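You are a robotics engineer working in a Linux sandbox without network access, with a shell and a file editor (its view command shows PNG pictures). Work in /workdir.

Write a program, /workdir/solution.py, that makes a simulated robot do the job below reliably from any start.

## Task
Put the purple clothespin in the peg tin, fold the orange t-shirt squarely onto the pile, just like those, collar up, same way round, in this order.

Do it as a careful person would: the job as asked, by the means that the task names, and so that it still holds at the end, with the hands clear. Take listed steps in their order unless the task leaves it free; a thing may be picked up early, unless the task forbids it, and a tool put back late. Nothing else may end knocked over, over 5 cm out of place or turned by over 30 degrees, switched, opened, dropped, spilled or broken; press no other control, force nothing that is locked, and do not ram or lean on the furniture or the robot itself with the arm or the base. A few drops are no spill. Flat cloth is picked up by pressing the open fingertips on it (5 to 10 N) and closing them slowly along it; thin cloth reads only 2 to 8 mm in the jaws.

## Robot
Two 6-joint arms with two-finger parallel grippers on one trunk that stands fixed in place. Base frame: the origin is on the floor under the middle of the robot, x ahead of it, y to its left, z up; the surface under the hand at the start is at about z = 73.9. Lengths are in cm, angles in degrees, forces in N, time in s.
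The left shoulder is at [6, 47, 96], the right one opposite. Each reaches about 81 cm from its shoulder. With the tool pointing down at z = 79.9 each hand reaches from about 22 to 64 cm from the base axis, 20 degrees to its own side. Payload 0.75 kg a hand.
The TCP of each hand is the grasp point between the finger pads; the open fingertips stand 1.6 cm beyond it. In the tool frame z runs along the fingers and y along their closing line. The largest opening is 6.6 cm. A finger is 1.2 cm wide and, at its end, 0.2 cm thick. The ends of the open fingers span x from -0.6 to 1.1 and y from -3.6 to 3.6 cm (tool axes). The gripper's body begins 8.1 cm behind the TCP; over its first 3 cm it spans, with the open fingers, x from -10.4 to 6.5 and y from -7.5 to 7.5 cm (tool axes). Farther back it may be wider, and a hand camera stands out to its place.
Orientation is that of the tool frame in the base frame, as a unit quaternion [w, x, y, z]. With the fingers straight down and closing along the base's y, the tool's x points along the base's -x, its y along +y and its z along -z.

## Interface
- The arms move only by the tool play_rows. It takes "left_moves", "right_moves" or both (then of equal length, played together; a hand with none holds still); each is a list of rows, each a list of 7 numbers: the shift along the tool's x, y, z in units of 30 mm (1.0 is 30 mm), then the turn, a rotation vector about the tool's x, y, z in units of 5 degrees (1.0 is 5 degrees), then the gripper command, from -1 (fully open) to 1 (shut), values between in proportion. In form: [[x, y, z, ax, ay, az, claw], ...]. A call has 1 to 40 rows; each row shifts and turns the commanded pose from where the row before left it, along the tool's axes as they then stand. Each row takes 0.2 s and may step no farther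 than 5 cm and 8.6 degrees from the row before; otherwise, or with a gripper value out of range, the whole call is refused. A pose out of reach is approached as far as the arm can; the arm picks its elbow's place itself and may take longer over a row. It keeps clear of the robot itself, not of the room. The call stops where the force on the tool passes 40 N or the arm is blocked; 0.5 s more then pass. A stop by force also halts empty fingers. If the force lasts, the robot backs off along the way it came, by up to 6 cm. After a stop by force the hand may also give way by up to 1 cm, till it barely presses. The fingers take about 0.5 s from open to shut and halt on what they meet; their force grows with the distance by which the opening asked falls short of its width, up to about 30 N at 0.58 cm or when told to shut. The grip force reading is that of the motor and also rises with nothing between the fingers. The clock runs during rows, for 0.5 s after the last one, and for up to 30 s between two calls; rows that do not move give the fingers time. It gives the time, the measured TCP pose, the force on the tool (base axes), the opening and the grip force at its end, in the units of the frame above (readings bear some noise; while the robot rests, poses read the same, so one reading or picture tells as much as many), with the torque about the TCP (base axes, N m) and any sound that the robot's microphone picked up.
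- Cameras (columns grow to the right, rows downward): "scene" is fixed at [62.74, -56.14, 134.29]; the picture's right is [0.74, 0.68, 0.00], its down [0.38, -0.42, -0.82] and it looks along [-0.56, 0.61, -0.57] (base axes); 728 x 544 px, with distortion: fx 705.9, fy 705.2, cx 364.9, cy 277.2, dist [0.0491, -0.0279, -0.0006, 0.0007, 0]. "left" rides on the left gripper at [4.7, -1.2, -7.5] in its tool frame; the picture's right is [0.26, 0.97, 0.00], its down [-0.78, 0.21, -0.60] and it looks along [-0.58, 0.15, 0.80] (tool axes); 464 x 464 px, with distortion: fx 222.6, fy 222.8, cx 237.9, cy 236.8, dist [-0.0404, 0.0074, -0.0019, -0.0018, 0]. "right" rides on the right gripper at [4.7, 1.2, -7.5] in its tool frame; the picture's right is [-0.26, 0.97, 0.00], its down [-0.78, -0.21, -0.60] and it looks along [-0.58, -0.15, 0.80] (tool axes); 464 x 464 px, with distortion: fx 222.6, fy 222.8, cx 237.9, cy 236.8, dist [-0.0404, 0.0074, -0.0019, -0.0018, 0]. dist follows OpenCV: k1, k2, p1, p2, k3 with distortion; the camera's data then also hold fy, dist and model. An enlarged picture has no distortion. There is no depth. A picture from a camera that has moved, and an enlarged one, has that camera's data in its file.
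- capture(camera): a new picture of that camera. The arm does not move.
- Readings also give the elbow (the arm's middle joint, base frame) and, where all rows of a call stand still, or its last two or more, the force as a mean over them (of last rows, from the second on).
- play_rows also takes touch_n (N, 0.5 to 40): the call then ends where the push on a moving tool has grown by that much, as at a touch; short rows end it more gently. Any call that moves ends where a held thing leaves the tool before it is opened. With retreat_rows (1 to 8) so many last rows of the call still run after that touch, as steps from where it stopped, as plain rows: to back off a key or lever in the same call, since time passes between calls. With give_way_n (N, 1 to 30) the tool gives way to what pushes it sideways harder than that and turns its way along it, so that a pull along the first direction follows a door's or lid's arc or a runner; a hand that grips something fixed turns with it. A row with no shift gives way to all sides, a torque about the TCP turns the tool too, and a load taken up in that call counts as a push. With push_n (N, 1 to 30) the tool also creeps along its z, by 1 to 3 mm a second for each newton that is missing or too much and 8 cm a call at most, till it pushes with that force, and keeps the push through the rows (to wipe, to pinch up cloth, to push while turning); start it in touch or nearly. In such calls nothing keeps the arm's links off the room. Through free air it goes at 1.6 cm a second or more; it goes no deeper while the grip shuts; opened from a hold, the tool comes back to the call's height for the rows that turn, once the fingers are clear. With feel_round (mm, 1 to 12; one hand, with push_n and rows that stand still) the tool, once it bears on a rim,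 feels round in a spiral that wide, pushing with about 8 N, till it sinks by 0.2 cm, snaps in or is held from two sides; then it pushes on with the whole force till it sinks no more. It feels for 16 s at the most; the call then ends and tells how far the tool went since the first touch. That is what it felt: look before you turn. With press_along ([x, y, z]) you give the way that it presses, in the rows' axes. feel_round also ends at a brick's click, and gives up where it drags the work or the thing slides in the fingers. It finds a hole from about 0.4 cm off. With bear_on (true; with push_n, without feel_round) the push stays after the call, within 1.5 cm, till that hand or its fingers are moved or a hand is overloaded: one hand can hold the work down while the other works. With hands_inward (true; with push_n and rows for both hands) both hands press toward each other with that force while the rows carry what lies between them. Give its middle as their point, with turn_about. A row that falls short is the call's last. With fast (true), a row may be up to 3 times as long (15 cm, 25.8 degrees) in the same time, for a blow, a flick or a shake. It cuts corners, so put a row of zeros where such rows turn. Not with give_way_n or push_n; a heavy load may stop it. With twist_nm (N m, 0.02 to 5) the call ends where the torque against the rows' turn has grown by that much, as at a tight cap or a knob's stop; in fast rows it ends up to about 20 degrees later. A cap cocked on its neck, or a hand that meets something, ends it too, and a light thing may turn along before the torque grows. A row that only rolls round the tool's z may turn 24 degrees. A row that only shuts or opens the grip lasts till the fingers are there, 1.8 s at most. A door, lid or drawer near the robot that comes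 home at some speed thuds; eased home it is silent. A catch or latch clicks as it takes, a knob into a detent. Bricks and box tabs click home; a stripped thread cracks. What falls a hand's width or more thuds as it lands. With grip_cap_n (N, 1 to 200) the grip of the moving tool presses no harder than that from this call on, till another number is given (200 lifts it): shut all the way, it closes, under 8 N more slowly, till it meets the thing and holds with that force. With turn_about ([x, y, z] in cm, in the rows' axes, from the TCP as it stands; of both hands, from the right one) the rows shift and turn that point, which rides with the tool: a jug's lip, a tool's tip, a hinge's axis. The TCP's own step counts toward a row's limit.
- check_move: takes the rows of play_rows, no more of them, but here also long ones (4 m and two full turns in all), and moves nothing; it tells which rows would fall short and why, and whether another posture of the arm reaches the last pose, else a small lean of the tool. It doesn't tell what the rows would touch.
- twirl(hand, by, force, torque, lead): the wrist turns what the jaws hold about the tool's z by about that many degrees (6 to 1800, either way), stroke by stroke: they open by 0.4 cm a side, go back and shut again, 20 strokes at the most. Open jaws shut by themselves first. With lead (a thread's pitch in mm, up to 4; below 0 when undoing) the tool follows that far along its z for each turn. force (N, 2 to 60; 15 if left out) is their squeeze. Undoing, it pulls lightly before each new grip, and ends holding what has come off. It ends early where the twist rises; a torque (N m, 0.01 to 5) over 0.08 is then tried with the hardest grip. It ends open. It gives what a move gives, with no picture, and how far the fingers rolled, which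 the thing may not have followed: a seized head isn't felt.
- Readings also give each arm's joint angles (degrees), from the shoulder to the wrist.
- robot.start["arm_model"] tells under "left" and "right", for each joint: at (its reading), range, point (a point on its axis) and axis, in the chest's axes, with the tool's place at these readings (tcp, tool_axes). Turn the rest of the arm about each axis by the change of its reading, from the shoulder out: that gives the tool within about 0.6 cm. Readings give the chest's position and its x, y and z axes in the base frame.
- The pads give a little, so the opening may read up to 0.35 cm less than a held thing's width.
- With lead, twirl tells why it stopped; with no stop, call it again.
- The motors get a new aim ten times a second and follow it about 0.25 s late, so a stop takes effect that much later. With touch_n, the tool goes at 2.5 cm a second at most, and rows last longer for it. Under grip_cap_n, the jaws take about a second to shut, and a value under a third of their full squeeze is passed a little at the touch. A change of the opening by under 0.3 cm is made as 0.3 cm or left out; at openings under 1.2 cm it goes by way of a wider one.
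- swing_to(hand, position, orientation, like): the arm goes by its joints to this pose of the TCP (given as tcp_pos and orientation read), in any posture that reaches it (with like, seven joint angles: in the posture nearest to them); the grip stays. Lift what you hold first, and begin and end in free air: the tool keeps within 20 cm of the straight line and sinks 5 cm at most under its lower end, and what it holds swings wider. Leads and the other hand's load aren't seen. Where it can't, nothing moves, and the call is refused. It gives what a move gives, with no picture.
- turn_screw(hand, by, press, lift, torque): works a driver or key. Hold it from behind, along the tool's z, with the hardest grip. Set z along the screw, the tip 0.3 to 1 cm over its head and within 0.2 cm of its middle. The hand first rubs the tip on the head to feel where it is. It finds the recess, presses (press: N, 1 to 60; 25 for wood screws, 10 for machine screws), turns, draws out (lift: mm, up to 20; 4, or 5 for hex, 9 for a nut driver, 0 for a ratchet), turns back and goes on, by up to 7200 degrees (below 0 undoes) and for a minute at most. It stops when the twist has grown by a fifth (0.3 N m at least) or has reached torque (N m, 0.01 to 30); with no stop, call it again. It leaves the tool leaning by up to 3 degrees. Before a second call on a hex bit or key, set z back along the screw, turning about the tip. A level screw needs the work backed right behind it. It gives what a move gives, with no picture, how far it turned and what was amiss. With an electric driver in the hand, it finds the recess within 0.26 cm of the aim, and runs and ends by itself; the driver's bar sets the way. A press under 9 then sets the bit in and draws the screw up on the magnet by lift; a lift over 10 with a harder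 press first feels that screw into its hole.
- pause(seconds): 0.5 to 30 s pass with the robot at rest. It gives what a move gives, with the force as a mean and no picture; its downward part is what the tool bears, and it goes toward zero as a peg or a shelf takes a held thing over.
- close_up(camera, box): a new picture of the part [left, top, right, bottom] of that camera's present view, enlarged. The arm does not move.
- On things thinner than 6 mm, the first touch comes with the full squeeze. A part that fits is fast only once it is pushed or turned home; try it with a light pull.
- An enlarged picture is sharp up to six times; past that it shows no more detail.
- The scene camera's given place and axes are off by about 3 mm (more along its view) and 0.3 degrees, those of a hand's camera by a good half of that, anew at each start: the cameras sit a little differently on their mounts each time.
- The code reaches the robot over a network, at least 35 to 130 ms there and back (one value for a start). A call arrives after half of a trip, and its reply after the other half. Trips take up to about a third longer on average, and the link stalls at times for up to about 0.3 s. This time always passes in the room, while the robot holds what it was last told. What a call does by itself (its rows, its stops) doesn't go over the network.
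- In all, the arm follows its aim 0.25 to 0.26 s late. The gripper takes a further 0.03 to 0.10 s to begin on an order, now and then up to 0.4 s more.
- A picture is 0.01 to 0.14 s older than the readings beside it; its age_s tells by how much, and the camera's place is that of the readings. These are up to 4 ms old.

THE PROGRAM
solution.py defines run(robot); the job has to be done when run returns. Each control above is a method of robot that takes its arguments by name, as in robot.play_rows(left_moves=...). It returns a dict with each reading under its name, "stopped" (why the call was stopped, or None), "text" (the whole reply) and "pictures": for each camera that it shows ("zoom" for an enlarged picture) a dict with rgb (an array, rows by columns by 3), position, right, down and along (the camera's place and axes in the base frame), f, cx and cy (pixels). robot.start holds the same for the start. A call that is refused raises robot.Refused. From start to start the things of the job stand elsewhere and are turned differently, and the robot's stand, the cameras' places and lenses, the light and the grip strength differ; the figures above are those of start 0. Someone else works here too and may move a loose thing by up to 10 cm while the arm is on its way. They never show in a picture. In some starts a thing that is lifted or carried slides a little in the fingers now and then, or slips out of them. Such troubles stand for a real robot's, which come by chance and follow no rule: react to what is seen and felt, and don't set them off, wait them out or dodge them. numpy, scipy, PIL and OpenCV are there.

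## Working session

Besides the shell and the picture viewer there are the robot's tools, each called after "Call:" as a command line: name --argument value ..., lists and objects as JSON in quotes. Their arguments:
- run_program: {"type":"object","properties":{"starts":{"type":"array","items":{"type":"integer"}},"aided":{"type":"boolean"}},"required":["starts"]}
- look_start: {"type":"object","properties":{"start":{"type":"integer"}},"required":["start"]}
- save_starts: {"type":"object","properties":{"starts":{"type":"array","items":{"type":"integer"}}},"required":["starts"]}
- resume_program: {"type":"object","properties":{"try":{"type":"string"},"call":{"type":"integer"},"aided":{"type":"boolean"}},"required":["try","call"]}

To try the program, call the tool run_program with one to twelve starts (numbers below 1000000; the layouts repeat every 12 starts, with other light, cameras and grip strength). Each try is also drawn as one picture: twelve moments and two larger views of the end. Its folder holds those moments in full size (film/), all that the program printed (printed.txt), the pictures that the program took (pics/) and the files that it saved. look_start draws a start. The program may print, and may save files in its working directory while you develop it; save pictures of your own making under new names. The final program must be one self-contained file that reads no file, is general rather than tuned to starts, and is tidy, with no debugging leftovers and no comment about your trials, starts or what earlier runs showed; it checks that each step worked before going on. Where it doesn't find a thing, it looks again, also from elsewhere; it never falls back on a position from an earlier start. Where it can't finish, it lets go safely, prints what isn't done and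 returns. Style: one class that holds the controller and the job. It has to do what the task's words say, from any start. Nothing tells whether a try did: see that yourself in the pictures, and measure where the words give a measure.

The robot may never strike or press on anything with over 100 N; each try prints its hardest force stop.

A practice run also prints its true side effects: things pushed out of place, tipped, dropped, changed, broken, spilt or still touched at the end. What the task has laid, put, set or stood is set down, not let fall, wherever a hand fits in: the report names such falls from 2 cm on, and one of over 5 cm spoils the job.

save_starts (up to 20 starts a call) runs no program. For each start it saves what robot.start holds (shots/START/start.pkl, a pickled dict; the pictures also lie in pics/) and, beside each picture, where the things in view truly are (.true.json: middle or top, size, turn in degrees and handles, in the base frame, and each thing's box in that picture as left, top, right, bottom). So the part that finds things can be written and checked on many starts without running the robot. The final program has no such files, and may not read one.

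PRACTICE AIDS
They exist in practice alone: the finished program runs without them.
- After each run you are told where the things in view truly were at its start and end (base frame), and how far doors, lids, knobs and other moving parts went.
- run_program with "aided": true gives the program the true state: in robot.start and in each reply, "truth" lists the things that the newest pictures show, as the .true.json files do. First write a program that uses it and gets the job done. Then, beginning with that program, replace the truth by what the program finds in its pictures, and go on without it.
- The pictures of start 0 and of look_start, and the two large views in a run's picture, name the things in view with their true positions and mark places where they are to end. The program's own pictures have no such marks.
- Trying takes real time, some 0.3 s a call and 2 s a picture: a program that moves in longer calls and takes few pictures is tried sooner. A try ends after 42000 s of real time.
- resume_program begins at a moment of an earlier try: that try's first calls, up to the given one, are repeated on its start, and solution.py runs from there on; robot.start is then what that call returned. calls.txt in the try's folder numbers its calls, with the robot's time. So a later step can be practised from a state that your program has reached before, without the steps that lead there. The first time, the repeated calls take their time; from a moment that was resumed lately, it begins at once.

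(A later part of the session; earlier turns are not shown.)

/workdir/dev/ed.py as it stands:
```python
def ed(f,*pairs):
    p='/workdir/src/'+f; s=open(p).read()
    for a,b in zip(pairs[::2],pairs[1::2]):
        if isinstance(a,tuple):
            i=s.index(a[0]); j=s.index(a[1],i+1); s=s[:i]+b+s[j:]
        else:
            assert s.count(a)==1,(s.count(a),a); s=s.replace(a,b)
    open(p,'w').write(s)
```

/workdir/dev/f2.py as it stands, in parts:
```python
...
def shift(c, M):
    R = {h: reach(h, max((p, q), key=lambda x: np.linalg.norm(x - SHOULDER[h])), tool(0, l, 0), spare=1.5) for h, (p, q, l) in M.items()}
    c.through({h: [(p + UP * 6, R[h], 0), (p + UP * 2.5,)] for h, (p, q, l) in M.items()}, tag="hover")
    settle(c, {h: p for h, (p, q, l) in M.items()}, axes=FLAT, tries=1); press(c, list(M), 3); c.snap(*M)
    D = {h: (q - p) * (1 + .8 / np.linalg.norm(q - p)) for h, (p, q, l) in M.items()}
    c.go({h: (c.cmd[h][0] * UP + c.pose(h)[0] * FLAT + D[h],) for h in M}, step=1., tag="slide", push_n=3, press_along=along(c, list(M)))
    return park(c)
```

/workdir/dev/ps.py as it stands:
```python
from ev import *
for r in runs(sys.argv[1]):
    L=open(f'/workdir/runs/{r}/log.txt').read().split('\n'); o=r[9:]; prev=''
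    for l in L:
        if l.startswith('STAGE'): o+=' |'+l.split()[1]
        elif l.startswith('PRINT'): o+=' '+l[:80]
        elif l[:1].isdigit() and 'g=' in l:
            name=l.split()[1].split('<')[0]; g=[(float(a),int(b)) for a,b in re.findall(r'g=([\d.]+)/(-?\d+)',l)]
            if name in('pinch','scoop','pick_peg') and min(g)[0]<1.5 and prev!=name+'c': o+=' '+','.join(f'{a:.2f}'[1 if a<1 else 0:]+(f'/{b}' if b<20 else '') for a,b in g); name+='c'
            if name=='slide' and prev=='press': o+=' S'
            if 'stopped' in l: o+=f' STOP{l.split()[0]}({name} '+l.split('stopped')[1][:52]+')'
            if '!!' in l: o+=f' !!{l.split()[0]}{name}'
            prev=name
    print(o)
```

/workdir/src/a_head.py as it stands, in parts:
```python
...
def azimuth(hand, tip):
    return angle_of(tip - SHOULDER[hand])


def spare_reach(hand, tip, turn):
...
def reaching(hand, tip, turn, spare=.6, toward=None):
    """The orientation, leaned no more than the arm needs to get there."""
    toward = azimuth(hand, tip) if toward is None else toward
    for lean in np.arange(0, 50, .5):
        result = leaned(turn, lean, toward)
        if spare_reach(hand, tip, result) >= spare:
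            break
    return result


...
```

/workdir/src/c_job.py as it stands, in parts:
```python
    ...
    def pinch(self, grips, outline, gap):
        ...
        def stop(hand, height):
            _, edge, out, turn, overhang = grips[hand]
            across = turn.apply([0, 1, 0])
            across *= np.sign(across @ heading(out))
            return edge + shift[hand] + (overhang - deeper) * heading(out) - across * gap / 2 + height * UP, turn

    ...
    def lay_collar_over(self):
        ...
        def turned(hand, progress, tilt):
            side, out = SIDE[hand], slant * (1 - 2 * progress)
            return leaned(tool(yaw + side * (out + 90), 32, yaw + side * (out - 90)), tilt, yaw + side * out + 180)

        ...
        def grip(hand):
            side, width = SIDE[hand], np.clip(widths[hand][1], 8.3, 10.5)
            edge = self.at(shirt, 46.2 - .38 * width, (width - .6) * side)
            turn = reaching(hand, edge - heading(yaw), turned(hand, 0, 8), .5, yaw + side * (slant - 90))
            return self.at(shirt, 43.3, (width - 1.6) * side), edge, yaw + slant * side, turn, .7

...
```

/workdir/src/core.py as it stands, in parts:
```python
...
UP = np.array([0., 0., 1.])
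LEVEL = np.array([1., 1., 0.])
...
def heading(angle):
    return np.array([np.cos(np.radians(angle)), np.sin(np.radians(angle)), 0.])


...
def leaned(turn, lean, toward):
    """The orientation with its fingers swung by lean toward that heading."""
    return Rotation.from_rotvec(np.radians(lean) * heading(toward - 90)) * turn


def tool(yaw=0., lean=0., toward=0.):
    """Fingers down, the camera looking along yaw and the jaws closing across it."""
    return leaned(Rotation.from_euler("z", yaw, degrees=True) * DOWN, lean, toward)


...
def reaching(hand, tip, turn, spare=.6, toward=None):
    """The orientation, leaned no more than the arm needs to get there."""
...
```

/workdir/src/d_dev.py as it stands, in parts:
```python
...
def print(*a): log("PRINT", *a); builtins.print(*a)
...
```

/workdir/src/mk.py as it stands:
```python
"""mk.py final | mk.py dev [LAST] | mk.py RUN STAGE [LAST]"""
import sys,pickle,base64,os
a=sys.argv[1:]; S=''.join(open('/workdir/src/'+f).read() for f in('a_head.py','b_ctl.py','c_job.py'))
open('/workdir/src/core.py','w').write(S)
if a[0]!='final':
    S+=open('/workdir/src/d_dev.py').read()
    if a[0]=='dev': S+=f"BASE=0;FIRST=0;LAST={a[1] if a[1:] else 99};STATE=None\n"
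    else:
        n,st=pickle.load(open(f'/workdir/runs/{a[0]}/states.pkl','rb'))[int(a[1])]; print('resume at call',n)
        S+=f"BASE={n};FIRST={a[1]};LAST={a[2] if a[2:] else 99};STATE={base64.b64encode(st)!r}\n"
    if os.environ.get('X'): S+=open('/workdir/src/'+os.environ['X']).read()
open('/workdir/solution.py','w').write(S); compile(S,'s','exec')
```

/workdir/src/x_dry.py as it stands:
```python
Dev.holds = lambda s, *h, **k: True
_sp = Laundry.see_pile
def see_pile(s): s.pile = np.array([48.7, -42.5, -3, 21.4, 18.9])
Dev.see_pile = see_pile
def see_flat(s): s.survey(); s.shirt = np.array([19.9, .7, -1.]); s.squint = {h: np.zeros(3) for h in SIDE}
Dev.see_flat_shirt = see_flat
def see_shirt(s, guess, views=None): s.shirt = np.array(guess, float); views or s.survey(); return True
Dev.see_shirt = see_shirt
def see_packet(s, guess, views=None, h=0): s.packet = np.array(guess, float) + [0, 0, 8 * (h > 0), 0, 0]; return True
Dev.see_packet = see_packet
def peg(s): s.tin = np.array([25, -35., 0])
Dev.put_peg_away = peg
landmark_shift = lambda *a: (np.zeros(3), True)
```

```bash
cd /workdir/dev && python3 ps.py 045,051,055 | cut -c1-260; cat x33.py
```

```text
2400 |0 1.22/12 .89 |1 S .29,.22 |2 .19,.22 |3 .26,.29 |4 .34 |5 .94 |6 .36 .36 PRINT Stopped because the t-shirt does not lie square on the pile. Not done: mak
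2401 |0 1.22/13 1.22/13 |1 S .23,.20 |2 !!119press .17,.20 |3 .29,.32 |4 .32 |5 .96 |6
2402 |0 1.23/13 1.23/13 |1 S .17,.17 |2 .21,.24 |3 .32,.32 |4 .32 |5 .88 |6
2403 |0 1.26/14 1.26/14 |1 S .19,.20 |2 .19,.15 |3 .27,.31 !!138pinchc |4 .36 |5 1.16 |6 .37 .37 PRINT Stopped because the t-shirt does not lie square on the pile. Not done: mak
2404 |0 1.29/13 1.26/13 |1 S .20,.20 |2 .22,.44/3 |3 .26,.26 |4 .33 |5 .83/19 |6 .42 .35 PRINT Stopped because the t-shirt does not lie square on the pile. Not done: mak
2405 |0 1.26/14 1.26/12 |1 S .22,.22 |2 .17,.50/3 |3 .25,.22 |4 .31 |5 .67 |6 .36 .36 PRINT Stopped because the t-shirt does not lie square on the pile. Not done: mak
2406 |0 1.22/12 1.18/13 |1 S .22,.22 |2 .19,.00/18 .24 |3 .26,.24 |4 .90/9 |5 .99 |6
2407 |0 1.25/12 1.20/14 |1 S .20,.21 |2 .20,.00 .59/4 |3 .25,.29 |4 .49 |5 .91 |6
2408 |0 1.24/14 1.24/15 |1 S .00,.22 .23 |2 .23,.28 |3 .26,.35 |4 .26 |5 .98 |6
2409 |0 1.19/13 1.26/11 |1 S .28,.17 |2 .21,.42/5 |3 .28,.21 |4 .32 |5 .88 |6
2410 |0 1.27/15 1.27/14 |1 S .00,.22 .22 |2 .20,.13 |3 .22,.28 |4 .29 |5 .95 |6 .29 .34 PRINT Stopped because the t-shirt does not lie square on the pile. Not done: mak
2411 |0 1.19/13 1.22/12 |1 S .20,.20 |2 .20,.46/8 |3 .23,.36 |4 .00 .00 .00 .00 .00 .00 .00 .00 .00 PRINT Stopped because the folded t-shirt could not be turned round. Not done: tu
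1206 |0 1.20/13 1.20/13 |1 .22,.22 |2 .17,.31 |3 .31,.28 |4 .36 |5 1.04 |6
2405 |0 1.26/13 1.26/12 |1 .22,.20 |2 .17,.20 |3 .22,.00 !!155press !!156press !!157press .48/8 !!159pinchc |4 .42/7 |5 .87/9 |6
2411 |0 1.19/14 1.22/13 |1 .20,.23 |2 .23,.26 |3 .23,.30 |4 .36 |5 .99 |6
15608 |0 1.23/12 1.27/12 |1 .00/17,.22 .24 |2 .22,.29 |3 .27,.32 |4 .50 |5 .85 |6
39610 |0 1.23/16 1.26/13 |1 .17,.21 .24 |2 .21,.17 |3 .28,.28/6 |4 .38 |5 .94 |6
48002 |0 1.21/13 1.22/12 |1 .00,.18 .23 |2 .22,.32 |3 .29,.36 |4 .36 |5 .83 |6
61204 |0 1.23/12 1.26/11 |1 .15,.18 STOP99(pinch  in row 4 (left hand): the held thing left the tool;) .27 |2 .21,.24 |3 .18,.27 |4 .33 |5 .84 |6
270009 |0 1.19/13 1.22/13 |1 .20,.20 |2 .15,.20 |3 .27,.25 |4 .35 |5 .91 |6
360000 |0 1.22/14 1.18/16 |1 PRINT Stopped because a side of the t-shirt does not lie folded in. Not done: fo
371005 |0 1.22/14 1.18/14 |1 .22,.22 |2 .22,.15 |3 .33,.22 |4 .33 |5 .89 |6
593007 |0 1.26/11 1.26/11 |1 .24,.18 |2 .21,.21 |3 .30,.24 |4 .33 |5 .81 |6
940015 |0 1.22/12 1.24/12 |1 .18,.21 STOP101(pinch  in row 4 (left hand): the held thing left the tool;) .32 |2 .16,.18 STOP132(lay_side_over  in row 8 (right hand): the force on the tool passed) |3 .18,.32 PRINT Stopped because the t-shirt does not lie folded
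18189 |0 1.18/13 1.25/11 |1 .19,.19 |2 .19,.00 .00 .30 |3 .30,.00 .00 .00 .34,.27 !!207pinchc |4 .34 |5 !!246look_down .99 |6
55503 |0 1.25/13 1.25/13 |1 .20,.23 |2 .20,.15 |3 .28,.23 |4 .30 |5 .80/13 |6
77778 |0 1.21/13 1.21/12 |1 .22,.00 .22 |2 .19,.19 |3 .28,.31 !!150pinchc |4 .34 |5 .99 |6
123457 |0 1.24/12 1.22/13 |1 .24,.22 |2 .16,.16 |3 .30,.22 |4 .32 |5 .84 |6
240007 |0 1.22/13 1.24/12 |1 .20,.22 |2 .19,.24 |3 .20,.34 |4 .40/6 |5 .86/12 |6
333329 |0 1.29/15 1.26/11 |1 .20,.20 |2 .17,.44/4 |3 .31,.31 |4 .31 |5 .99 |6
480010 |0 1.25/11 1.30/14 |1 .21,.21 |2 .18,.18 |3 .26,.21 !!143pinchc |4 .31 |5 !!183scoop !!184press PRINT Stopped because row 1 steps farther than a row can; nothing moved. Not don
654320 |0 1.23/12 1.26/16 |1 !!85pinch !!88pinch .45/6,.00 !!108pinchc .14 PRINT Stopped because a side of the t-shirt does not lie folded in. Not done: fo
700008 |0 1.21/13 1.21/13 |1 .22,.19 |2 .15,.26 |3 .22,.27 |4 .31 |5 .87 |6
812342 |0 1.21/14 1.27/11 |1 .12,.15 |2 .15,.25 |3 .28,.25 |4 .31 |5 .87 |6
900004 |0 1.25/14 1.26/15 |1 .21,.20 |2 .20,.57/4 |3 .28,.27 |4 .41/6 |5 .97 |6 PRINT Stopped because the t-shirt does not lie square on the pile. Not done: mak
999995 |0 1.18/13 1.22/14 |1 .22,.26 |2 .26,.26 |3 .26,.35 !!142pinchc |4 .45 |5 1.09 |6
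from st import *
from scipy.spatial.transform import Rotation as R
A=[]
for r in runs('043,045,047,051,055'):
    p=f'/workdir/runs/{r}/log.txt'
    S=pickle.load(open(f'/workdir/runs/{r}/states.pkl','rb'))
    if 2 not in S: continue
    sq=pickle.loads(S[2][1])['squint']; W=dict((k,v) for k,v in raw(r) if isinstance(k,int))
    st=0; prev=''; seen=set()
    for l in open(p):
        if l.startswith('STAGE'): st=int(l.split()[1])
        if not(l[0].isdigit() and 'g=' in l): continue
        n=int(l.split()[0]); name=l.split()[1].split('<')[0]
        if name=='pinch' and prev=='press' and st<5:
            for h in ('left','right'):
                v=W[n]
                if f'| {h[0]} ' in l and v[h+'_finger_gap']<1.5 and (st,h) not in seen:
                    seen.add((st,h)); w,x,y,z=v[h+'_orientation']; T=R.from_quat([x,y,z,w]); tip=np.array(v[h+'_tcp_pos'])
                    E=R.from_rotvec(np.radians(R.from_euler('z',core.azimuth(h,tip),degrees=True).apply(sq[h])))
                    out=core.heading({1:-90,2:90,3:38*core.SIDE[h],4:0}[st]); a=T.apply([0,1,0]); a*=np.sign(a@out)
                    g=min(v[h+'_finger_gap'],W[n+1][h+'_finger_gap'])
                    A.append((st,h[0],r[9:],-np.degrees(np.arcsin(a[2])),-np.degrees(np.arcsin(E.apply(a)[2])),g))
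        prev=name
for k in sorted({a[:2] for a in A}):
    B=[a for a in A if a[:2]==k]; t=np.array([a[3:] for a in B])
    print(k,len(B),f'read {t[:,0].mean():.1f}±{t[:,0].std():.1f} true {t[:,1].mean():.1f}±{t[:,1].std():.1f} corr {np.corrcoef(t[:,1],np.minimum(t[:,2],.35))[0,1]:.2f}','empty:',[(a[2],round(a[4],1)) for a in B if a[5]<.08])
for k in ((1,'l'),(2,'r')): print(' '.join(f'{a[3]:.0f}/{a[4]:.1f}:{a[5]*100:.0f}' for a in sorted((a for a in A if a[:2]==k),key=lambda a:a[4])))
```

```bash
cd /workdir/dev && python3 - <<'EOF'
from ed import ed
ed('c_job.py',
"""            _, edge, out, turn, overhang = grips[hand]
            across = turn.apply([0, 1, 0])
""",
"""            _, edge, out, turn, overhang = grips[hand]
            turn = reaching(hand, edge + shift[hand] * LEVEL - 1.5 * heading(out), turn, 1.7 * deeper)
            across = turn.apply([0, 1, 0])
""",
"turned(hand, 0, 8), .5, yaw", "turned(hand, 0, 8), 1.3, yaw")
EOF
cd .. && X=x_dry.py python3 src/mk.py dev && python3 dev/fake.py 7 && grep -E "pinch|STAGE" /tmp/log.txt | grep -v "t=$" | cut -c1-200 && python3 src/mk.py dev
```

```text
Stopped because the t-shirt does not lie folded on the pile. Not done: making it smooth and square there
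STAGE 0 peg call 0 table 73.9 squint w=0
STAGE 1 fold_first_side call 0 table 73.9 squint w=0
20 approach<pinch t=0.0 | l [25.5 -5.7 77.2] d=[ 0. -0. 0.2] l=3 F=[0 0 0] g=6.0/0 | r [ 57.6 -15. 77.2] d=[0. 0. 0.] l=18 F=[0 0 0] g=6.0/0
23 pinch<lay_side_over t=0.0 | l [25.5 -5.7 75.7] d=[ 0. -0. 0.2] l=3 F=[0 0 0] g=3.3/0 | r [ 57.6 -15. 75.7] d=[0. 0. 0.] l=18 F=[0 0 0] g=3.3/0
24 press<pinch t=0.0 | l [25.5 -5.7 75.7] d=[ 0. -0. 0.2] l=3 F=[0 0 6] g=3.3/0 | r [ 57.6 -15. 75.7] d=[0. 0. 0.] l=18 F=[0 0 6] g=3.3/0
27 pinch<lay_side_over t=0.0 | l [25.5 -5.7 75.7] d=[0.1 0. 0.6] l=3 F=[0 0 6] g=0.3/0 | r [ 57.6 -15. 75.7] d=[-0.1 -0. 0.6] l=18 F=[0 0 6] g=0.3/0
28 pinch<lay_side_over t=0.0 | l [25.6 -5.7 78.7] d=[0.1 0. 0.6] l=3 F=[0 0 0] g=0.3/0 | r [ 57.5 -15. 78.7] d=[-0.1 -0. 0.6] l=18 F=[0 0 0] g=0.3/0
STAGE 2 fold_second_side call 36 table 73.9 squint [0. 0. 0.] [0. 0. 0.] w=0
37 approach<pinch t=0.0 | l [59.1 15.4 77.4] d=[0.1 0. 0.2] l=18 F=[0 0 0] g=6.0/0 | r [26.7 6.7 77.2] d=[-0.1 -0. 0.2] l=3 F=[0 0 0] g=6.0/0
40 pinch<lay_side_over t=0.0 | l [59.1 15.4 75.9] d=[0.1 0. 0.2] l=18 F=[0 0 0] g=3.3/0 | r [26.7 6.7 75.7] d=[-0.1 -0. 0.2] l=3 F=[0 0 0] g=3.3/0
41 press<pinch t=0.0 | l [59.1 15.4 75.9] d=[0.1 0. 0.2] l=18 F=[0 0 6] g=3.3/0 | r [26.7 6.7 75.7] d=[-0.1 -0. 0.2] l=3 F=[0 0 6] g=3.3/0
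44 pinch<lay_side_over t=0.0 | l [59.1 15.4 75.9] d=[-0. 0. 0.6] l=18 F=[0 0 6] g=0.3/0 | r [26.7 6.7 75.7] d=[-0. -0.1 0.6] l=3 F=[0 0 6] g=0.3/0
45 pinch<lay_side_over t=0.0 | l [59.1 15.4 78.9] d=[-0. 0. 0.6] l=18 F=[0 0 0] g=0.3/0 | r [26.7 6.6 78.7] d=[-0. -0.1 0.6] l=3 F=[0 0 0] g=0.3/0
STAGE 3 fold_in_half call 53 table 73.9 squint [0. 0. 0.] [0. 0. 0.] w=0
54 approach<pinch t=0.0 | l [62.2 9.5 77.4] d=[-0. 0. 0.2] l=34 F=[0 0 0] g=6.0/0 | r [62.1 -6.5 77.4] d=[-0. -0.1 0.2] l=42 F=[0 0 0] g=6.0/0
57 pinch<lay_collar_over t=0.0 | l [62.2 9.5 75.9] d=[-0. 0. 0.2] l=34 F=[0 0 0] g=4.0/0 | r [62.1 -6.5 75.9] d=[-0. -0.1 0.2] l=42 F=[0 0 0] g=4.0/0
58 press<pinch t=0.0 | l [62.2 9.5 75.9] d=[-0. 0. 0.2] l=34 F=[0 0 6] g=4.0/0 | r [62.1 -6.5 75.9] d=[-0. -0.1 0.2] l=42 F=[0 0 6] g=4.0/0
61 pinch<lay_collar_over t=0.0 | l [62.2 9.5 75.9] d=[0.1 0.1 0.6] l=34 F=[0 0 6] g=0.3/0 | r [62.1 -6.5 75.9] d=[ 0. -0.1 0.6] l=42 F=[0 0 6] g=0.3/0
62 pinch<lay_collar_over t=0.0 | l [62.2 9.5 78.9] d=[0.1 0.1 0.6] l=34 F=[0 0 0] g=0.3/0 | r [62.1 -6.6 78.9] d=[ 0. -0.1 0.6] l=42 F=[0 0 0] g=0.3/0
STAGE 4 turn_packet call 73 table 73.9 squint [0. 0. 0.] [0. 0. 0.] w=1
74 approach<pinch t=0.0 | l [46.1 1.1 77.1] d=[0.1 0.1 0.2] l=10 F=[0 0 0] g=6.0/0
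76 pinch<tow_round t=0.0 | l [46.1 1.1 75.6] d=[0.1 0.1 0.2] l=10 F=[0 0 0] g=4.6/0
77 press<pinch t=0.0 | l [46.1 1.1 75.6] d=[0.1 0.1 0.2] l=10 F=[0 0 6] g=4.6/0
79 pinch<tow_round t=0.0 | l [46.1 1.1 75.6] d=[0.1 0.1 0.6] l=10 F=[0 0 6] g=0.3/0
80 pinch<tow_round t=0.0 | l [46.1 1.1 78.6] d=[0.1 0.1 0.6] l=10 F=[0 0 0] g=0.3/0
STAGE 5 stack_packet call 88 table 73.9 squint [0. 0. 0.] [0. 0. 0.] w=1
STAGE 6 square_up call 100 table 73.9 squint [0. 0. 0.] [0. 0. 0.] w=1
```

```bash
cd /workdir/dev && cat > /tmp/q.py <<'EOF'
import sys; sys.path[:0]=['/workdir/src']
from core import *
for tip in ([61.5,-6.5,73.9],[62.3,-6.5,73.9],[63,-5.5,73.9],[62.3,-6.5,73.0]):
  tip=np.array(tip)
  t0=leaned(tool(-128,32,52),8,142)
  for sp in (.5,1.,1.3):
    o=''
    for tw in (52,None,20):
        t=reaching('right',tip,t0,sp,tw); z=t.apply(UP); y=t.apply([0,1,0])
        o+=f' | {tw} lean {np.degrees(np.arccos(-z[2])):.1f} tilt {np.degrees(np.arcsin(y[2])):.1f}'
    print(tip,sp,o)
EOF
python3 /tmp/q.py; grep -h "pinch<lay_collar" /workdir/runs/05[15]_*/log.txt /workdir/runs/045_*/log.txt | grep "g=0\.[0-9]*/" | grep -o "[lr] \[[^]]*\] d=[^]]*\] l=[0-9]* F=[^]]*\] g=[0-9.]*" | awk '{print}' | grep -E "l=(3[7-9]|4[0-9])" | head -40
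```

```text
[61.5 -6.5 73.9] 0.5  | 52 lean 35.8 tilt -8.0 | None lean 35.5 tilt -7.2 | 20 lean 34.7 tilt -6.7
[61.5 -6.5 73.9] 1.0  | 52 lean 38.8 tilt -8.0 | None lean 37.3 tilt -6.6 | 20 lean 36.6 tilt -5.3
[61.5 -6.5 73.9] 1.3  | 52 lean 40.2 tilt -7.9 | None lean 38.7 tilt -6.2 | 20 lean 37.8 tilt -4.5
[62.3 -6.5 73.9] 0.5  | 52 lean 39.2 tilt -7.9 | None lean 38.2 tilt -6.3 | 20 lean 37.0 tilt -5.1
[62.3 -6.5 73.9] 1.0  | 52 lean 42.7 tilt -7.9 | None lean 40.5 tilt -5.5 | 20 lean 38.9 tilt -3.7
[62.3 -6.5 73.9] 1.3  | 52 lean 45.2 tilt -7.8 | None lean 41.9 tilt -5.1 | 20 lean 40.1 tilt -2.9
[63.  -5.5 73.9] 0.5  | 52 lean 46.6 tilt -7.8 | None lean 43.3 tilt -4.7 | 20 lean 41.0 tilt -2.4
[63.  -5.5 73.9] 1.0  | 52 lean 81.8 tilt -5.2 | None lean 46.6 tilt -3.7 | 20 lean 43.4 tilt -0.7
[63.  -5.5 73.9] 1.3  | 52 lean 81.8 tilt -5.2 | None lean 49.4 tilt -2.8 | 20 lean 45.1 tilt 0.4
[62.3 -6.5 73. ] 0.5  | 52 lean 41.7 tilt -7.9 | None lean 39.6 tilt -5.8 | 20 lean 38.2 tilt -4.3
[62.3 -6.5 73. ] 1.0  | 52 lean 46.1 tilt -7.8 | None lean 42.3 tilt -4.9 | 20 lean 40.5 tilt -2.6
[62.3 -6.5 73. ] 1.3  | 52 lean 50.1 tilt -7.6 | None lean 44.2 tilt -4.3 | 20 lean 41.8 tilt -1.8
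r [62.8 -5.4 75.7] d=[-0.3 0.6 0.7] l=41 F=[-4 -2 6] g=0.28
r [62.2 -5.6 76.2] d=[-0.6 -0.2 -1.9] l=39 F=[ 6 3 -2] g=0.28
r [62.3 -4.9 75.1] d=[-0.3 0.8 0.8] l=38 F=[-3 -2 6] g=0.32
r [62.4 -6. 74.8] d=[-0.3 1. 0.4] l=39 F=[-2 -1 5] g=0.0
r [61.9 -6.2 74.9] d=[-0.5 -0.2 -2.4] l=37 F=[ 1 1 -2] g=0.0
r [61.9 -4.5 73.8] d=[-0.3 0.7 0.4] l=39 F=[3 1 7] g=0.48
r [61.4 -4.6 74.2] d=[-0.5 -0.1 -2. ] l=38 F=[ 6 3 -2] g=0.42
l [62.6 5.6 73.9] d=[-0.1 -0.6 0.6] l=48 F=[-5 3 7] g=0.23
l [61.9 5.4 74.3] d=[-0.7 -0.2 -2. ] l=46 F=[ 4 -2 -2] g=0.23
r [63.8 -6.5 75.1] d=[-0.2 0.9 0.4] l=45 F=[-5 -2 6] g=0.25
r [63.4 -6.2 75.4] d=[-0.5 0.2 -2.1] l=44 F=[ 2 1 -2] g=0.24
l [63.4 7.5 73.7] d=[ 0.3 -0.9 0.6] l=38 F=[-4 2 7] g=0.33
r [63.9 -7. 74.2] d=[0.1 0.5 0.6] l=41 F=[-4 -2 8] g=0.22
r [63.5 -7.3 74.3] d=[-0.4 -0.3 -2.3] l=39 F=[ 2 0 -1] g=0.18
r [64.7 -6.1 76.5] d=[-0.2 0.8 0.7] l=46 F=[-4 0 6] g=0.28
r [64.1 -6.1 76.6] d=[-0.6 0.1 -2.3] l=44 F=[ 3 2 -1] g=0.24
l [63.6 6.9 75.5] d=[-0.1 -0.1 0.6] l=40 F=[-2 1 6] g=0.18
l [63. 7.1 75.9] d=[-0.6 0.2 -2. ] l=39 F=[ 6 -3 -2] g=0.18
r [64.8 -8.1 75.7] d=[-0.5 -0.1 -2.2] l=49 F=[ 5 2 -2] g=0.3
r [63.8 -6.1 75.4] d=[-0. 0.4 0.7] l=42 F=[-5 -3 6] g=0.22
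r [63.4 -6.3 75.5] d=[-0.5 -0.2 -2.3] l=40 F=[4 1 0] g=0.22
r [63.1 -5.6 75.1] d=[0.7 1.3 1.2] l=39 F=[-7 -4 5] g=0.27
r [63.5 -4.3 78.2] d=[0.4 1.3 0.7] l=40 F=[-12 -7 4] g=0.27
r [65. -6.2 75.8] d=[0.3 1.2 0.8] l=46 F=[0 0 6] g=0.21
r [65. -5.7 77.5] d=[ 0. 0.5 -0.7] l=45 F=[-7 -4 2] g=0.21
r [63.5 -5.5 74.8] d=[0.4 0.6 0.6] l=39 F=[2 1 7] g=0.31
r [63.3 -5.7 74.9] d=[-0.2 -0.1 -2.2] l=38 F=[ 4 3 -3] g=0.31
l [63.2 6.6 73.7] d=[ 0.3 -0.6 0.6] l=41 F=[1 0 6] g=0.26
l [62.7 6.7 73.9] d=[-0.5 0.1 -2.2] l=39 F=[ 2 -1 0] g=0.26
r [64.1 -5.7 74.8] d=[0.4 0.3 0.6] l=43 F=[-5 -3 7] g=0.32
r [63.8 -5.9 75.2] d=[-0.3 -0.2 -2. ] l=42 F=[-3 0 0] g=0.32
r [62.2 -3.4 74.7] d=[0.1 0.6 0.6] l=41 F=[-3 -2 6] g=0.31
r [61.8 -3.5 74.7] d=[-0.4 -0.1 -2.4] l=40 F=[1 2 1] g=0.31
l [63.3 7.5 74. ] d=[ 0.2 -0.4 0.5] l=38 F=[-5 2 8] g=0.26
l [63.5 6.9 75.8] d=[ 0.5 -1.1 1.3] l=39 F=[-7 5 4] g=0.26
l [63.8 5.9 78.3] d=[ 0.3 -1. 0.1] l=39 F=[-13 7 3] g=0.26
l [63.3 7.6 73.9] d=[ 0.1 -0.2 0.5] l=37 F=[-3 3 6] g=0.28
r [63.5 -7.6 74.5] d=[0.3 0.4 0.4] l=40 F=[-4 -3 8] g=0.21
r [63. -7.7 74.9] d=[-0.5 -0.1 -2. ] l=38 F=[ 0 1 -1] g=0.21
l [63.6 7.2 74.8] d=[ 0.2 -0.8 0.6] l=38 F=[-3 1 6] g=0.22
```

```bash
cd /workdir/dev && sed -i "s/for k in ((1,'l'),(2,'r'))/for k in ((3,'l'),(3,'r'))/" x33.py && python3 x33.py
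```

```text
(1, 'l') 57 read 5.0±1.3 true 4.4±1.4 corr -0.63 empty: [('1204', np.float64(5.9)), ('2408', np.float64(6.3)), ('2410', np.float64(4.6)), ('15608', np.float64(6.6)), ('15608', np.float64(6.3)), ('39610', np.float64(8.4)), ('48002', np.float64(5.2)), ('61204', np.float64(5.1)), ('940015', np.float64(5.7))]
(1, 'r') 57 read 10.5±0.3 true 10.0±2.6 corr 0.02 empty: [('1208', np.float64(7.6)), ('77778', np.float64(7.2))]
(2, 'l') 57 read 10.6±0.4 true 10.6±2.4 corr -0.46 empty: []
(2, 'r') 57 read 3.9±2.7 true 3.3±3.5 corr -0.49 empty: [('1209', np.float64(6.4)), ('2406', np.float64(6.6)), ('2407', np.float64(2.3)), ('371005', np.float64(11.0)), ('18189', np.float64(5.9))]
(3, 'l') 56 read 8.0±0.7 true 7.4±2.7 corr 0.15 empty: []
(3, 'r') 56 read 7.8±0.8 true 6.3±2.7 corr -0.08 empty: [('1205', np.float64(6.7)), ('2405', np.float64(9.1)), ('18189', np.float64(7.5))]
(4, 'l') 55 read -5.0±3.2 true -5.8±3.9 corr 0.51 empty: [('2411', np.float64(-18.0))]
5/1.0:17 6/2.5:26 6/2.9:26 8/3.5:36 8/3.7:26 8/3.7:27 8/3.9:30 8/4.4:28 9/4.7:29 9/5.1:29 9/5.1:27 9/5.3:32 9/5.4:33 7/5.5:18 8/5.8:23 7/6.0:26 8/6.1:23 8/6.3:24 8/6.4:27 8/6.5:23 8/6.6:18 8/6.6:26 9/6.7:28 8/6.7:22 8/6.8:28 8/6.8:30 8/6.8:24 8/6.9:21 8/6.9:23 8/7.0:24 8/7.0:19 8/7.2:27 9/7.3:27 9/7.5:27 9/7.7:26 7/8.0:26 8/8.0:20 9/8.1:24 8/8.2:30 8/8.3:28 8/9.0:23 8/9.5:26 8/9.7:28 8/9.9:26 7/9.9:27 8/10.0:25 8/10.1:25 8/10.3:30 8/10.7:31 8/10.8:25 8/10.9:22 8/11.0:33 9/11.1:31 9/11.1:31 8/14.1:26 8/15.2:29
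5/0.8:30 6/0.8:21 7/1.4:14 7/1.8:31 6/1.9:24 8/2.1:27 7/2.4:22 7/2.8:28 7/3.1:31 8/3.5:24 8/3.7:30 8/3.7:32 9/4.0:29 9/4.5:34 8/4.6:25 6/4.6:32 8/4.6:29 7/4.6:22 8/5.1:25 7/5.1:18 9/5.2:35 9/5.3:33 8/5.4:33 8/6.1:32 8/6.2:25 8/6.3:29 6/6.6:15 7/6.7:0 8/6.8:36 8/6.8:35 8/6.8:36 8/6.9:30 8/7.2:27 7/7.5:0 7/7.6:13 8/7.8:36 8/8.3:24 8/8.4:31 9/8.5:26 8/8.6:21 9/8.6:23 8/8.6:39 8/8.6:21 8/8.8:24 9/9.0:22 8/9.0:21 9/9.1:27 9/9.1:0 8/9.4:27 8/9.5:30 8/9.6:27 8/9.7:29 8/9.8:25 8/9.9:27 9/10.0:30 9/10.2:29
```

```bash
cd /workdir/dev && python3 - <<'EOF'
from ed import ed
ed('c_job.py',"turned(hand, 0, 8), 1.3, yaw + side * (slant - 90))", "turned(hand, 0, 8), 1.2)")
ed('a_head.py',
'''    """The orientation, leaned no more than the arm needs to get there."""
    toward = azimuth(hand, tip) if toward is None else toward
    for lean in np.arange(0, 50, .5):
        result = leaned(turn, lean, toward)
        if spare_reach(hand, tip, result) >= spare:
            break
    return result
''',
'''    """The orientation, leaned as far as the arm needs to get there, while that helps."""
    step = leaned(Rotation.identity(), .5, azimuth(hand, tip) if toward is None else toward)
    while spare_reach(hand, tip, turn) < min(spare, spare_reach(hand, tip, step * turn) - .01):
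        turn = step * turn
    return turn
''')
EOF
cd .. && cp /tmp/log.txt /tmp/log_old.txt; X=x_dry.py python3 src/mk.py dev && python3 dev/fake.py 7 && diff <(cut -c1-200 /tmp/log_old.txt) <(cut -c1-200 /tmp/log.txt) | head -50; python3 /tmp/q.py | tail -6; python3 src/mk.py dev
```

```text
Stopped because the t-shirt does not lie folded on the pile. Not done: making it smooth and square there
63c63
< 54 approach<pinch t=0.0 | l [62.2 9.5 77.4] d=[-0. 0. 0.2] l=34 F=[0 0 0] g=6.0/0 | r [62.1 -6.5 77.4] d=[-0. -0.1 0.2] l=42 F=[0 0 0] g=6.0/0
---
> 54 approach<pinch t=0.0 | l [62.2 9.5 77.4] d=[-0. 0. 0.2] l=34 F=[0 0 0] g=6.0/0 | r [62.1 -6.5 77.3] d=[-0. -0.1 0.2] l=39 F=[0 0 0] g=6.0/0
66,67c66,67
< 57 pinch<lay_collar_over t=0.0 | l [62.2 9.5 75.9] d=[-0. 0. 0.2] l=34 F=[0 0 0] g=4.0/0 | r [62.1 -6.5 75.9] d=[-0. -0.1 0.2] l=42 F=[0 0 0] g=4.0/0
< 58 press<pinch t=0.0 | l [62.2 9.5 75.9] d=[-0. 0. 0.2] l=34 F=[0 0 6] g=4.0/0 | r [62.1 -6.5 75.9] d=[-0. -0.1 0.2] l=42 F=[0 0 6] g=4.0/0
---
> 57 pinch<lay_collar_over t=0.0 | l [62.2 9.5 75.9] d=[-0. 0. 0.2] l=34 F=[0 0 0] g=4.0/0 | r [62.1 -6.5 75.8] d=[-0. -0.1 0.2] l=39 F=[0 0 0] g=4.0/0
> 58 press<pinch t=0.0 | l [62.2 9.5 75.9] d=[-0. 0. 0.2] l=34 F=[0 0 6] g=4.0/0 | r [62.1 -6.5 75.8] d=[-0. -0.1 0.2] l=39 F=[0 0 6] g=4.0/0
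70,73c70,73
< 61 pinch<lay_collar_over t=0.0 | l [62.2 9.5 75.9] d=[0.1 0.1 0.6] l=34 F=[0 0 6] g=0.3/0 | r [62.1 -6.5 75.9] d=[ 0. -0.1 0.6] l=42 F=[0 0 6] g=0.3/0
< 62 pinch<lay_collar_over t=0.0 | l [62.2 9.5 78.9] d=[0.1 0.1 0.6] l=34 F=[0 0 0] g=0.3/0 | r [62.1 -6.6 78.9] d=[ 0. -0.1 0.6] l=42 F=[0 0 0] g=0.3/0
< 63 lay_collar_over<fold_in_half t=0.0 | l [68.6 9.6 88.1] d=[0.1 0.1 0.2] l=41 F=[0 0 0] g=0.3/0 | r [68.5 -6.7 88.1] d=[ 0. -0.1 0.2] l=46 F=[0 0 0] g=0.3/0
< 64 carry<lay_collar_over t=0.0 | l [38.1 9.6 85.3] d=[0.1 0.1 0.2] l=33 F=[0 0 0] g=0.3/0 | r [38. -6.7 85.3] d=[ 0. -0.1 0.2] l=33 F=[0 0 0] g=0.3/0
---
> 61 pinch<lay_collar_over t=0.0 | l [62.2 9.5 75.9] d=[0. 0.1 0.6] l=34 F=[0 0 6] g=0.3/0 | r [62.1 -6.5 75.8] d=[-0. -0.1 0.6] l=39 F=[0 0 6] g=0.3/0
> 62 pinch<lay_collar_over t=0.0 | l [62.2 9.5 78.9] d=[0. 0.1 0.6] l=34 F=[0 0 0] g=0.3/0 | r [62.1 -6.6 78.8] d=[-0. -0.1 0.6] l=39 F=[0 0 0] g=0.3/0
> 63 lay_collar_over<fold_in_half t=0.0 | l [68.5 9.6 88.1] d=[0. 0.1 0.2] l=41 F=[0 0 0] g=0.3/0 | r [68.5 -6.7 88.1] d=[-0. -0.1 0.2] l=46 F=[0 0 0] g=0.3/0
> 64 carry<lay_collar_over t=0.0 | l [38. 9.6 85.3] d=[0. 0.1 0.2] l=33 F=[0 0 0] g=0.3/0 | r [38. -6.7 85.3] d=[-0. -0.1 0.2] l=33 F=[0 0 0] g=0.3/0
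76,79c76,79
< 67 carry<lay_collar_over t=0.0 | l [27.3 9.1 78. ] d=[0.1 0.1 0.2] l=36 F=[0 0 0] g=0.3/0 | r [27.2 -7.2 78. ] d=[ 0. -0.1 0.2] l=36 F=[0 0 0] g=0.3/0
< 68 let_go<lay_collar_over t=0.0 | l [24.8 10.4 82. ] d=[0.1 0.1 0.2] l=36 F=[0 0 0] g=1.5999999999999999/0 | r [24.8 -8.5 82. ] d=[ 0. -0.1 0.2] l=36 F=[0 0 0] g=1.5999999999999999/0
< 69 rise<survey t=0.0 | l [24.8 10.4 83.1] d=[0.1 0.1 0.2] l=36 F=[0 0 0] g=1.5999999999999999/0 | r [24.8 -8.5 83.1] d=[ 0. -0.1 0.2] l=36 F=[0 0 0] g=1.5999999999999999/0
< 70 survey<fold_in_half t=0.0 | l [37.1 19.1 99.1] d=[0.1 0.1 0.2] l=0 F=[0 0 0] g=6.6/0 | r [ 37. -19.1 99.1] d=[ 0. -0.1 0.2] l=0 F=[0 0 0] g=6.6/0
---
> 67 carry<lay_collar_over t=0.0 | l [27.2 9.1 78. ] d=[0. 0.1 0.2] l=36 F=[0 0 0] g=0.3/0 | r [27.2 -7.2 78. ] d=[-0. -0.1 0.2] l=36 F=[0 0 0] g=0.3/0
> 68 let_go<lay_collar_over t=0.0 | l [24.8 10.4 82. ] d=[0. 0.1 0.2] l=36 F=[0 0 0] g=1.5999999999999999/0 | r [24.8 -8.5 82. ] d=[-0. -0.1 0.2] l=36 F=[0 0 0] g=1.5999999999999999/0
> 69 rise<survey t=0.0 | l [24.8 10.4 83.1] d=[0. 0.1 0.2] l=36 F=[0 0 0] g=1.5999999999999999/0 | r [24.8 -8.5 83.1] d=[-0. -0.1 0.2] l=36 F=[0 0 0] g=1.5999999999999999/0
> 70 survey<fold_in_half t=0.0 | l [37. 19.1 99.1] d=[0. 0.1 0.2] l=0 F=[0 0 0] g=6.6/0 | r [ 37. -19.1 99.1] d=[-0. -0.1 0.2] l=0 F=[0 0 0] g=6.6/0
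84c84
< 74 approach<pinch t=0.0 | l [46.1 1.1 77.1] d=[0.1 0.1 0.2] l=10 F=[0 0 0] g=6.0/0
---
> 74 approach<pinch t=0.0 | l [46. 1.1 77.1] d=[0. 0.1 0.2] l=10 F=[0 0 0] g=6.0/0
86,87c86,87
< 76 pinch<tow_round t=0.0 | l [46.1 1.1 75.6] d=[0.1 0.1 0.2] l=10 F=[0 0 0] g=4.6/0
< 77 press<pinch t=0.0 | l [46.1 1.1 75.6] d=[0.1 0.1 0.2] l=10 F=[0 0 6] g=4.6/0
---
> 76 pinch<tow_round t=0.0 | l [46. 1.1 75.6] d=[0. 0.1 0.2] l=10 F=[0 0 0] g=4.6/0
> 77 press<pinch t=0.0 | l [46. 1.1 75.6] d=[0. 0.1 0.2] l=10 F=[0 0 6] g=4.6/0
89,95c89,95
< 79 pinch<tow_round t=0.0 | l [46.1 1.1 75.6] d=[0.1 0.1 0.6] l=10 F=[0 0 6] g=0.3/0
< 80 pinch<tow_round t=0.0 | l [46.1 1.1 78.6] d=[0.1 0.1 0.6] l=10 F=[0 0 0] g=0.3/0
< 81 tow_round<turn_packet t=0.0 | l [36. 19.9 77.1] d=[ 2.3 10.5 0.2] l=0 F=[0 0 0] g=0.3/0
< 82 tow_round<turn_packet t=0.0 | l [33.8 9.5 77.1] d=[0.1 0.1 0.2] l=0 F=[0 0 0] g=0.3/0
< 83 let_go<tow_round t=0.0 | l [31.5 8.9 81.1] d=[0.1 0.1 0.2] l=0 F=[0 0 0] g=2.0/0
< 84 rise<survey t=0.0 | l [31.5 8.9 83.1] d=[0.1 0.1 0.2] l=0 F=[0 0 0] g=2.0/0
< 85 survey<turn_packet t=0.0 | l [37.1 19.1 99.1] d=[0.1 0.1 0.2] l=0 F=[0 0 0] g=6.6/0 | r [ 37. -19.1 99.1] d=[ 0. -0.1 0.2] l=0 F=[0 0 0] g=6.6/0
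---
> 79 pinch<tow_round t=0.0 | l [46. 1.1 75.6] d=[0. 0.1 0.6] l=10 F=[0 0 6] g=0.3/0
[63.  -5.5 73.9] 0.5  | 52 lean 46.6 tilt -7.8 | None lean 43.3 tilt -4.7 | 20 lean 41.0 tilt -2.4
[63.  -5.5 73.9] 1.0  | 52 lean 54.0 tilt -7.4 | None lean 46.6 tilt -3.7 | 20 lean 43.4 tilt -0.7
[63.  -5.5 73.9] 1.3  | 52 lean 54.0 tilt -7.4 | None lean 49.4 tilt -2.8 | 20 lean 45.1 tilt 0.4
[62.3 -6.5 73. ] 0.5  | 52 lean 41.7 tilt -7.9 | None lean 39.6 tilt -5.8 | 20 lean 38.2 tilt -4.3
[62.3 -6.5 73. ] 1.0  | 52 lean 46.1 tilt -7.8 | None lean 42.3 tilt -4.9 | 20 lean 40.5 tilt -2.6
[62.3 -6.5 73. ] 1.3  | 52 lean 50.1 tilt -7.6 | None lean 44.2 tilt -4.3 | 20 lean 41.8 tilt -1.8
```

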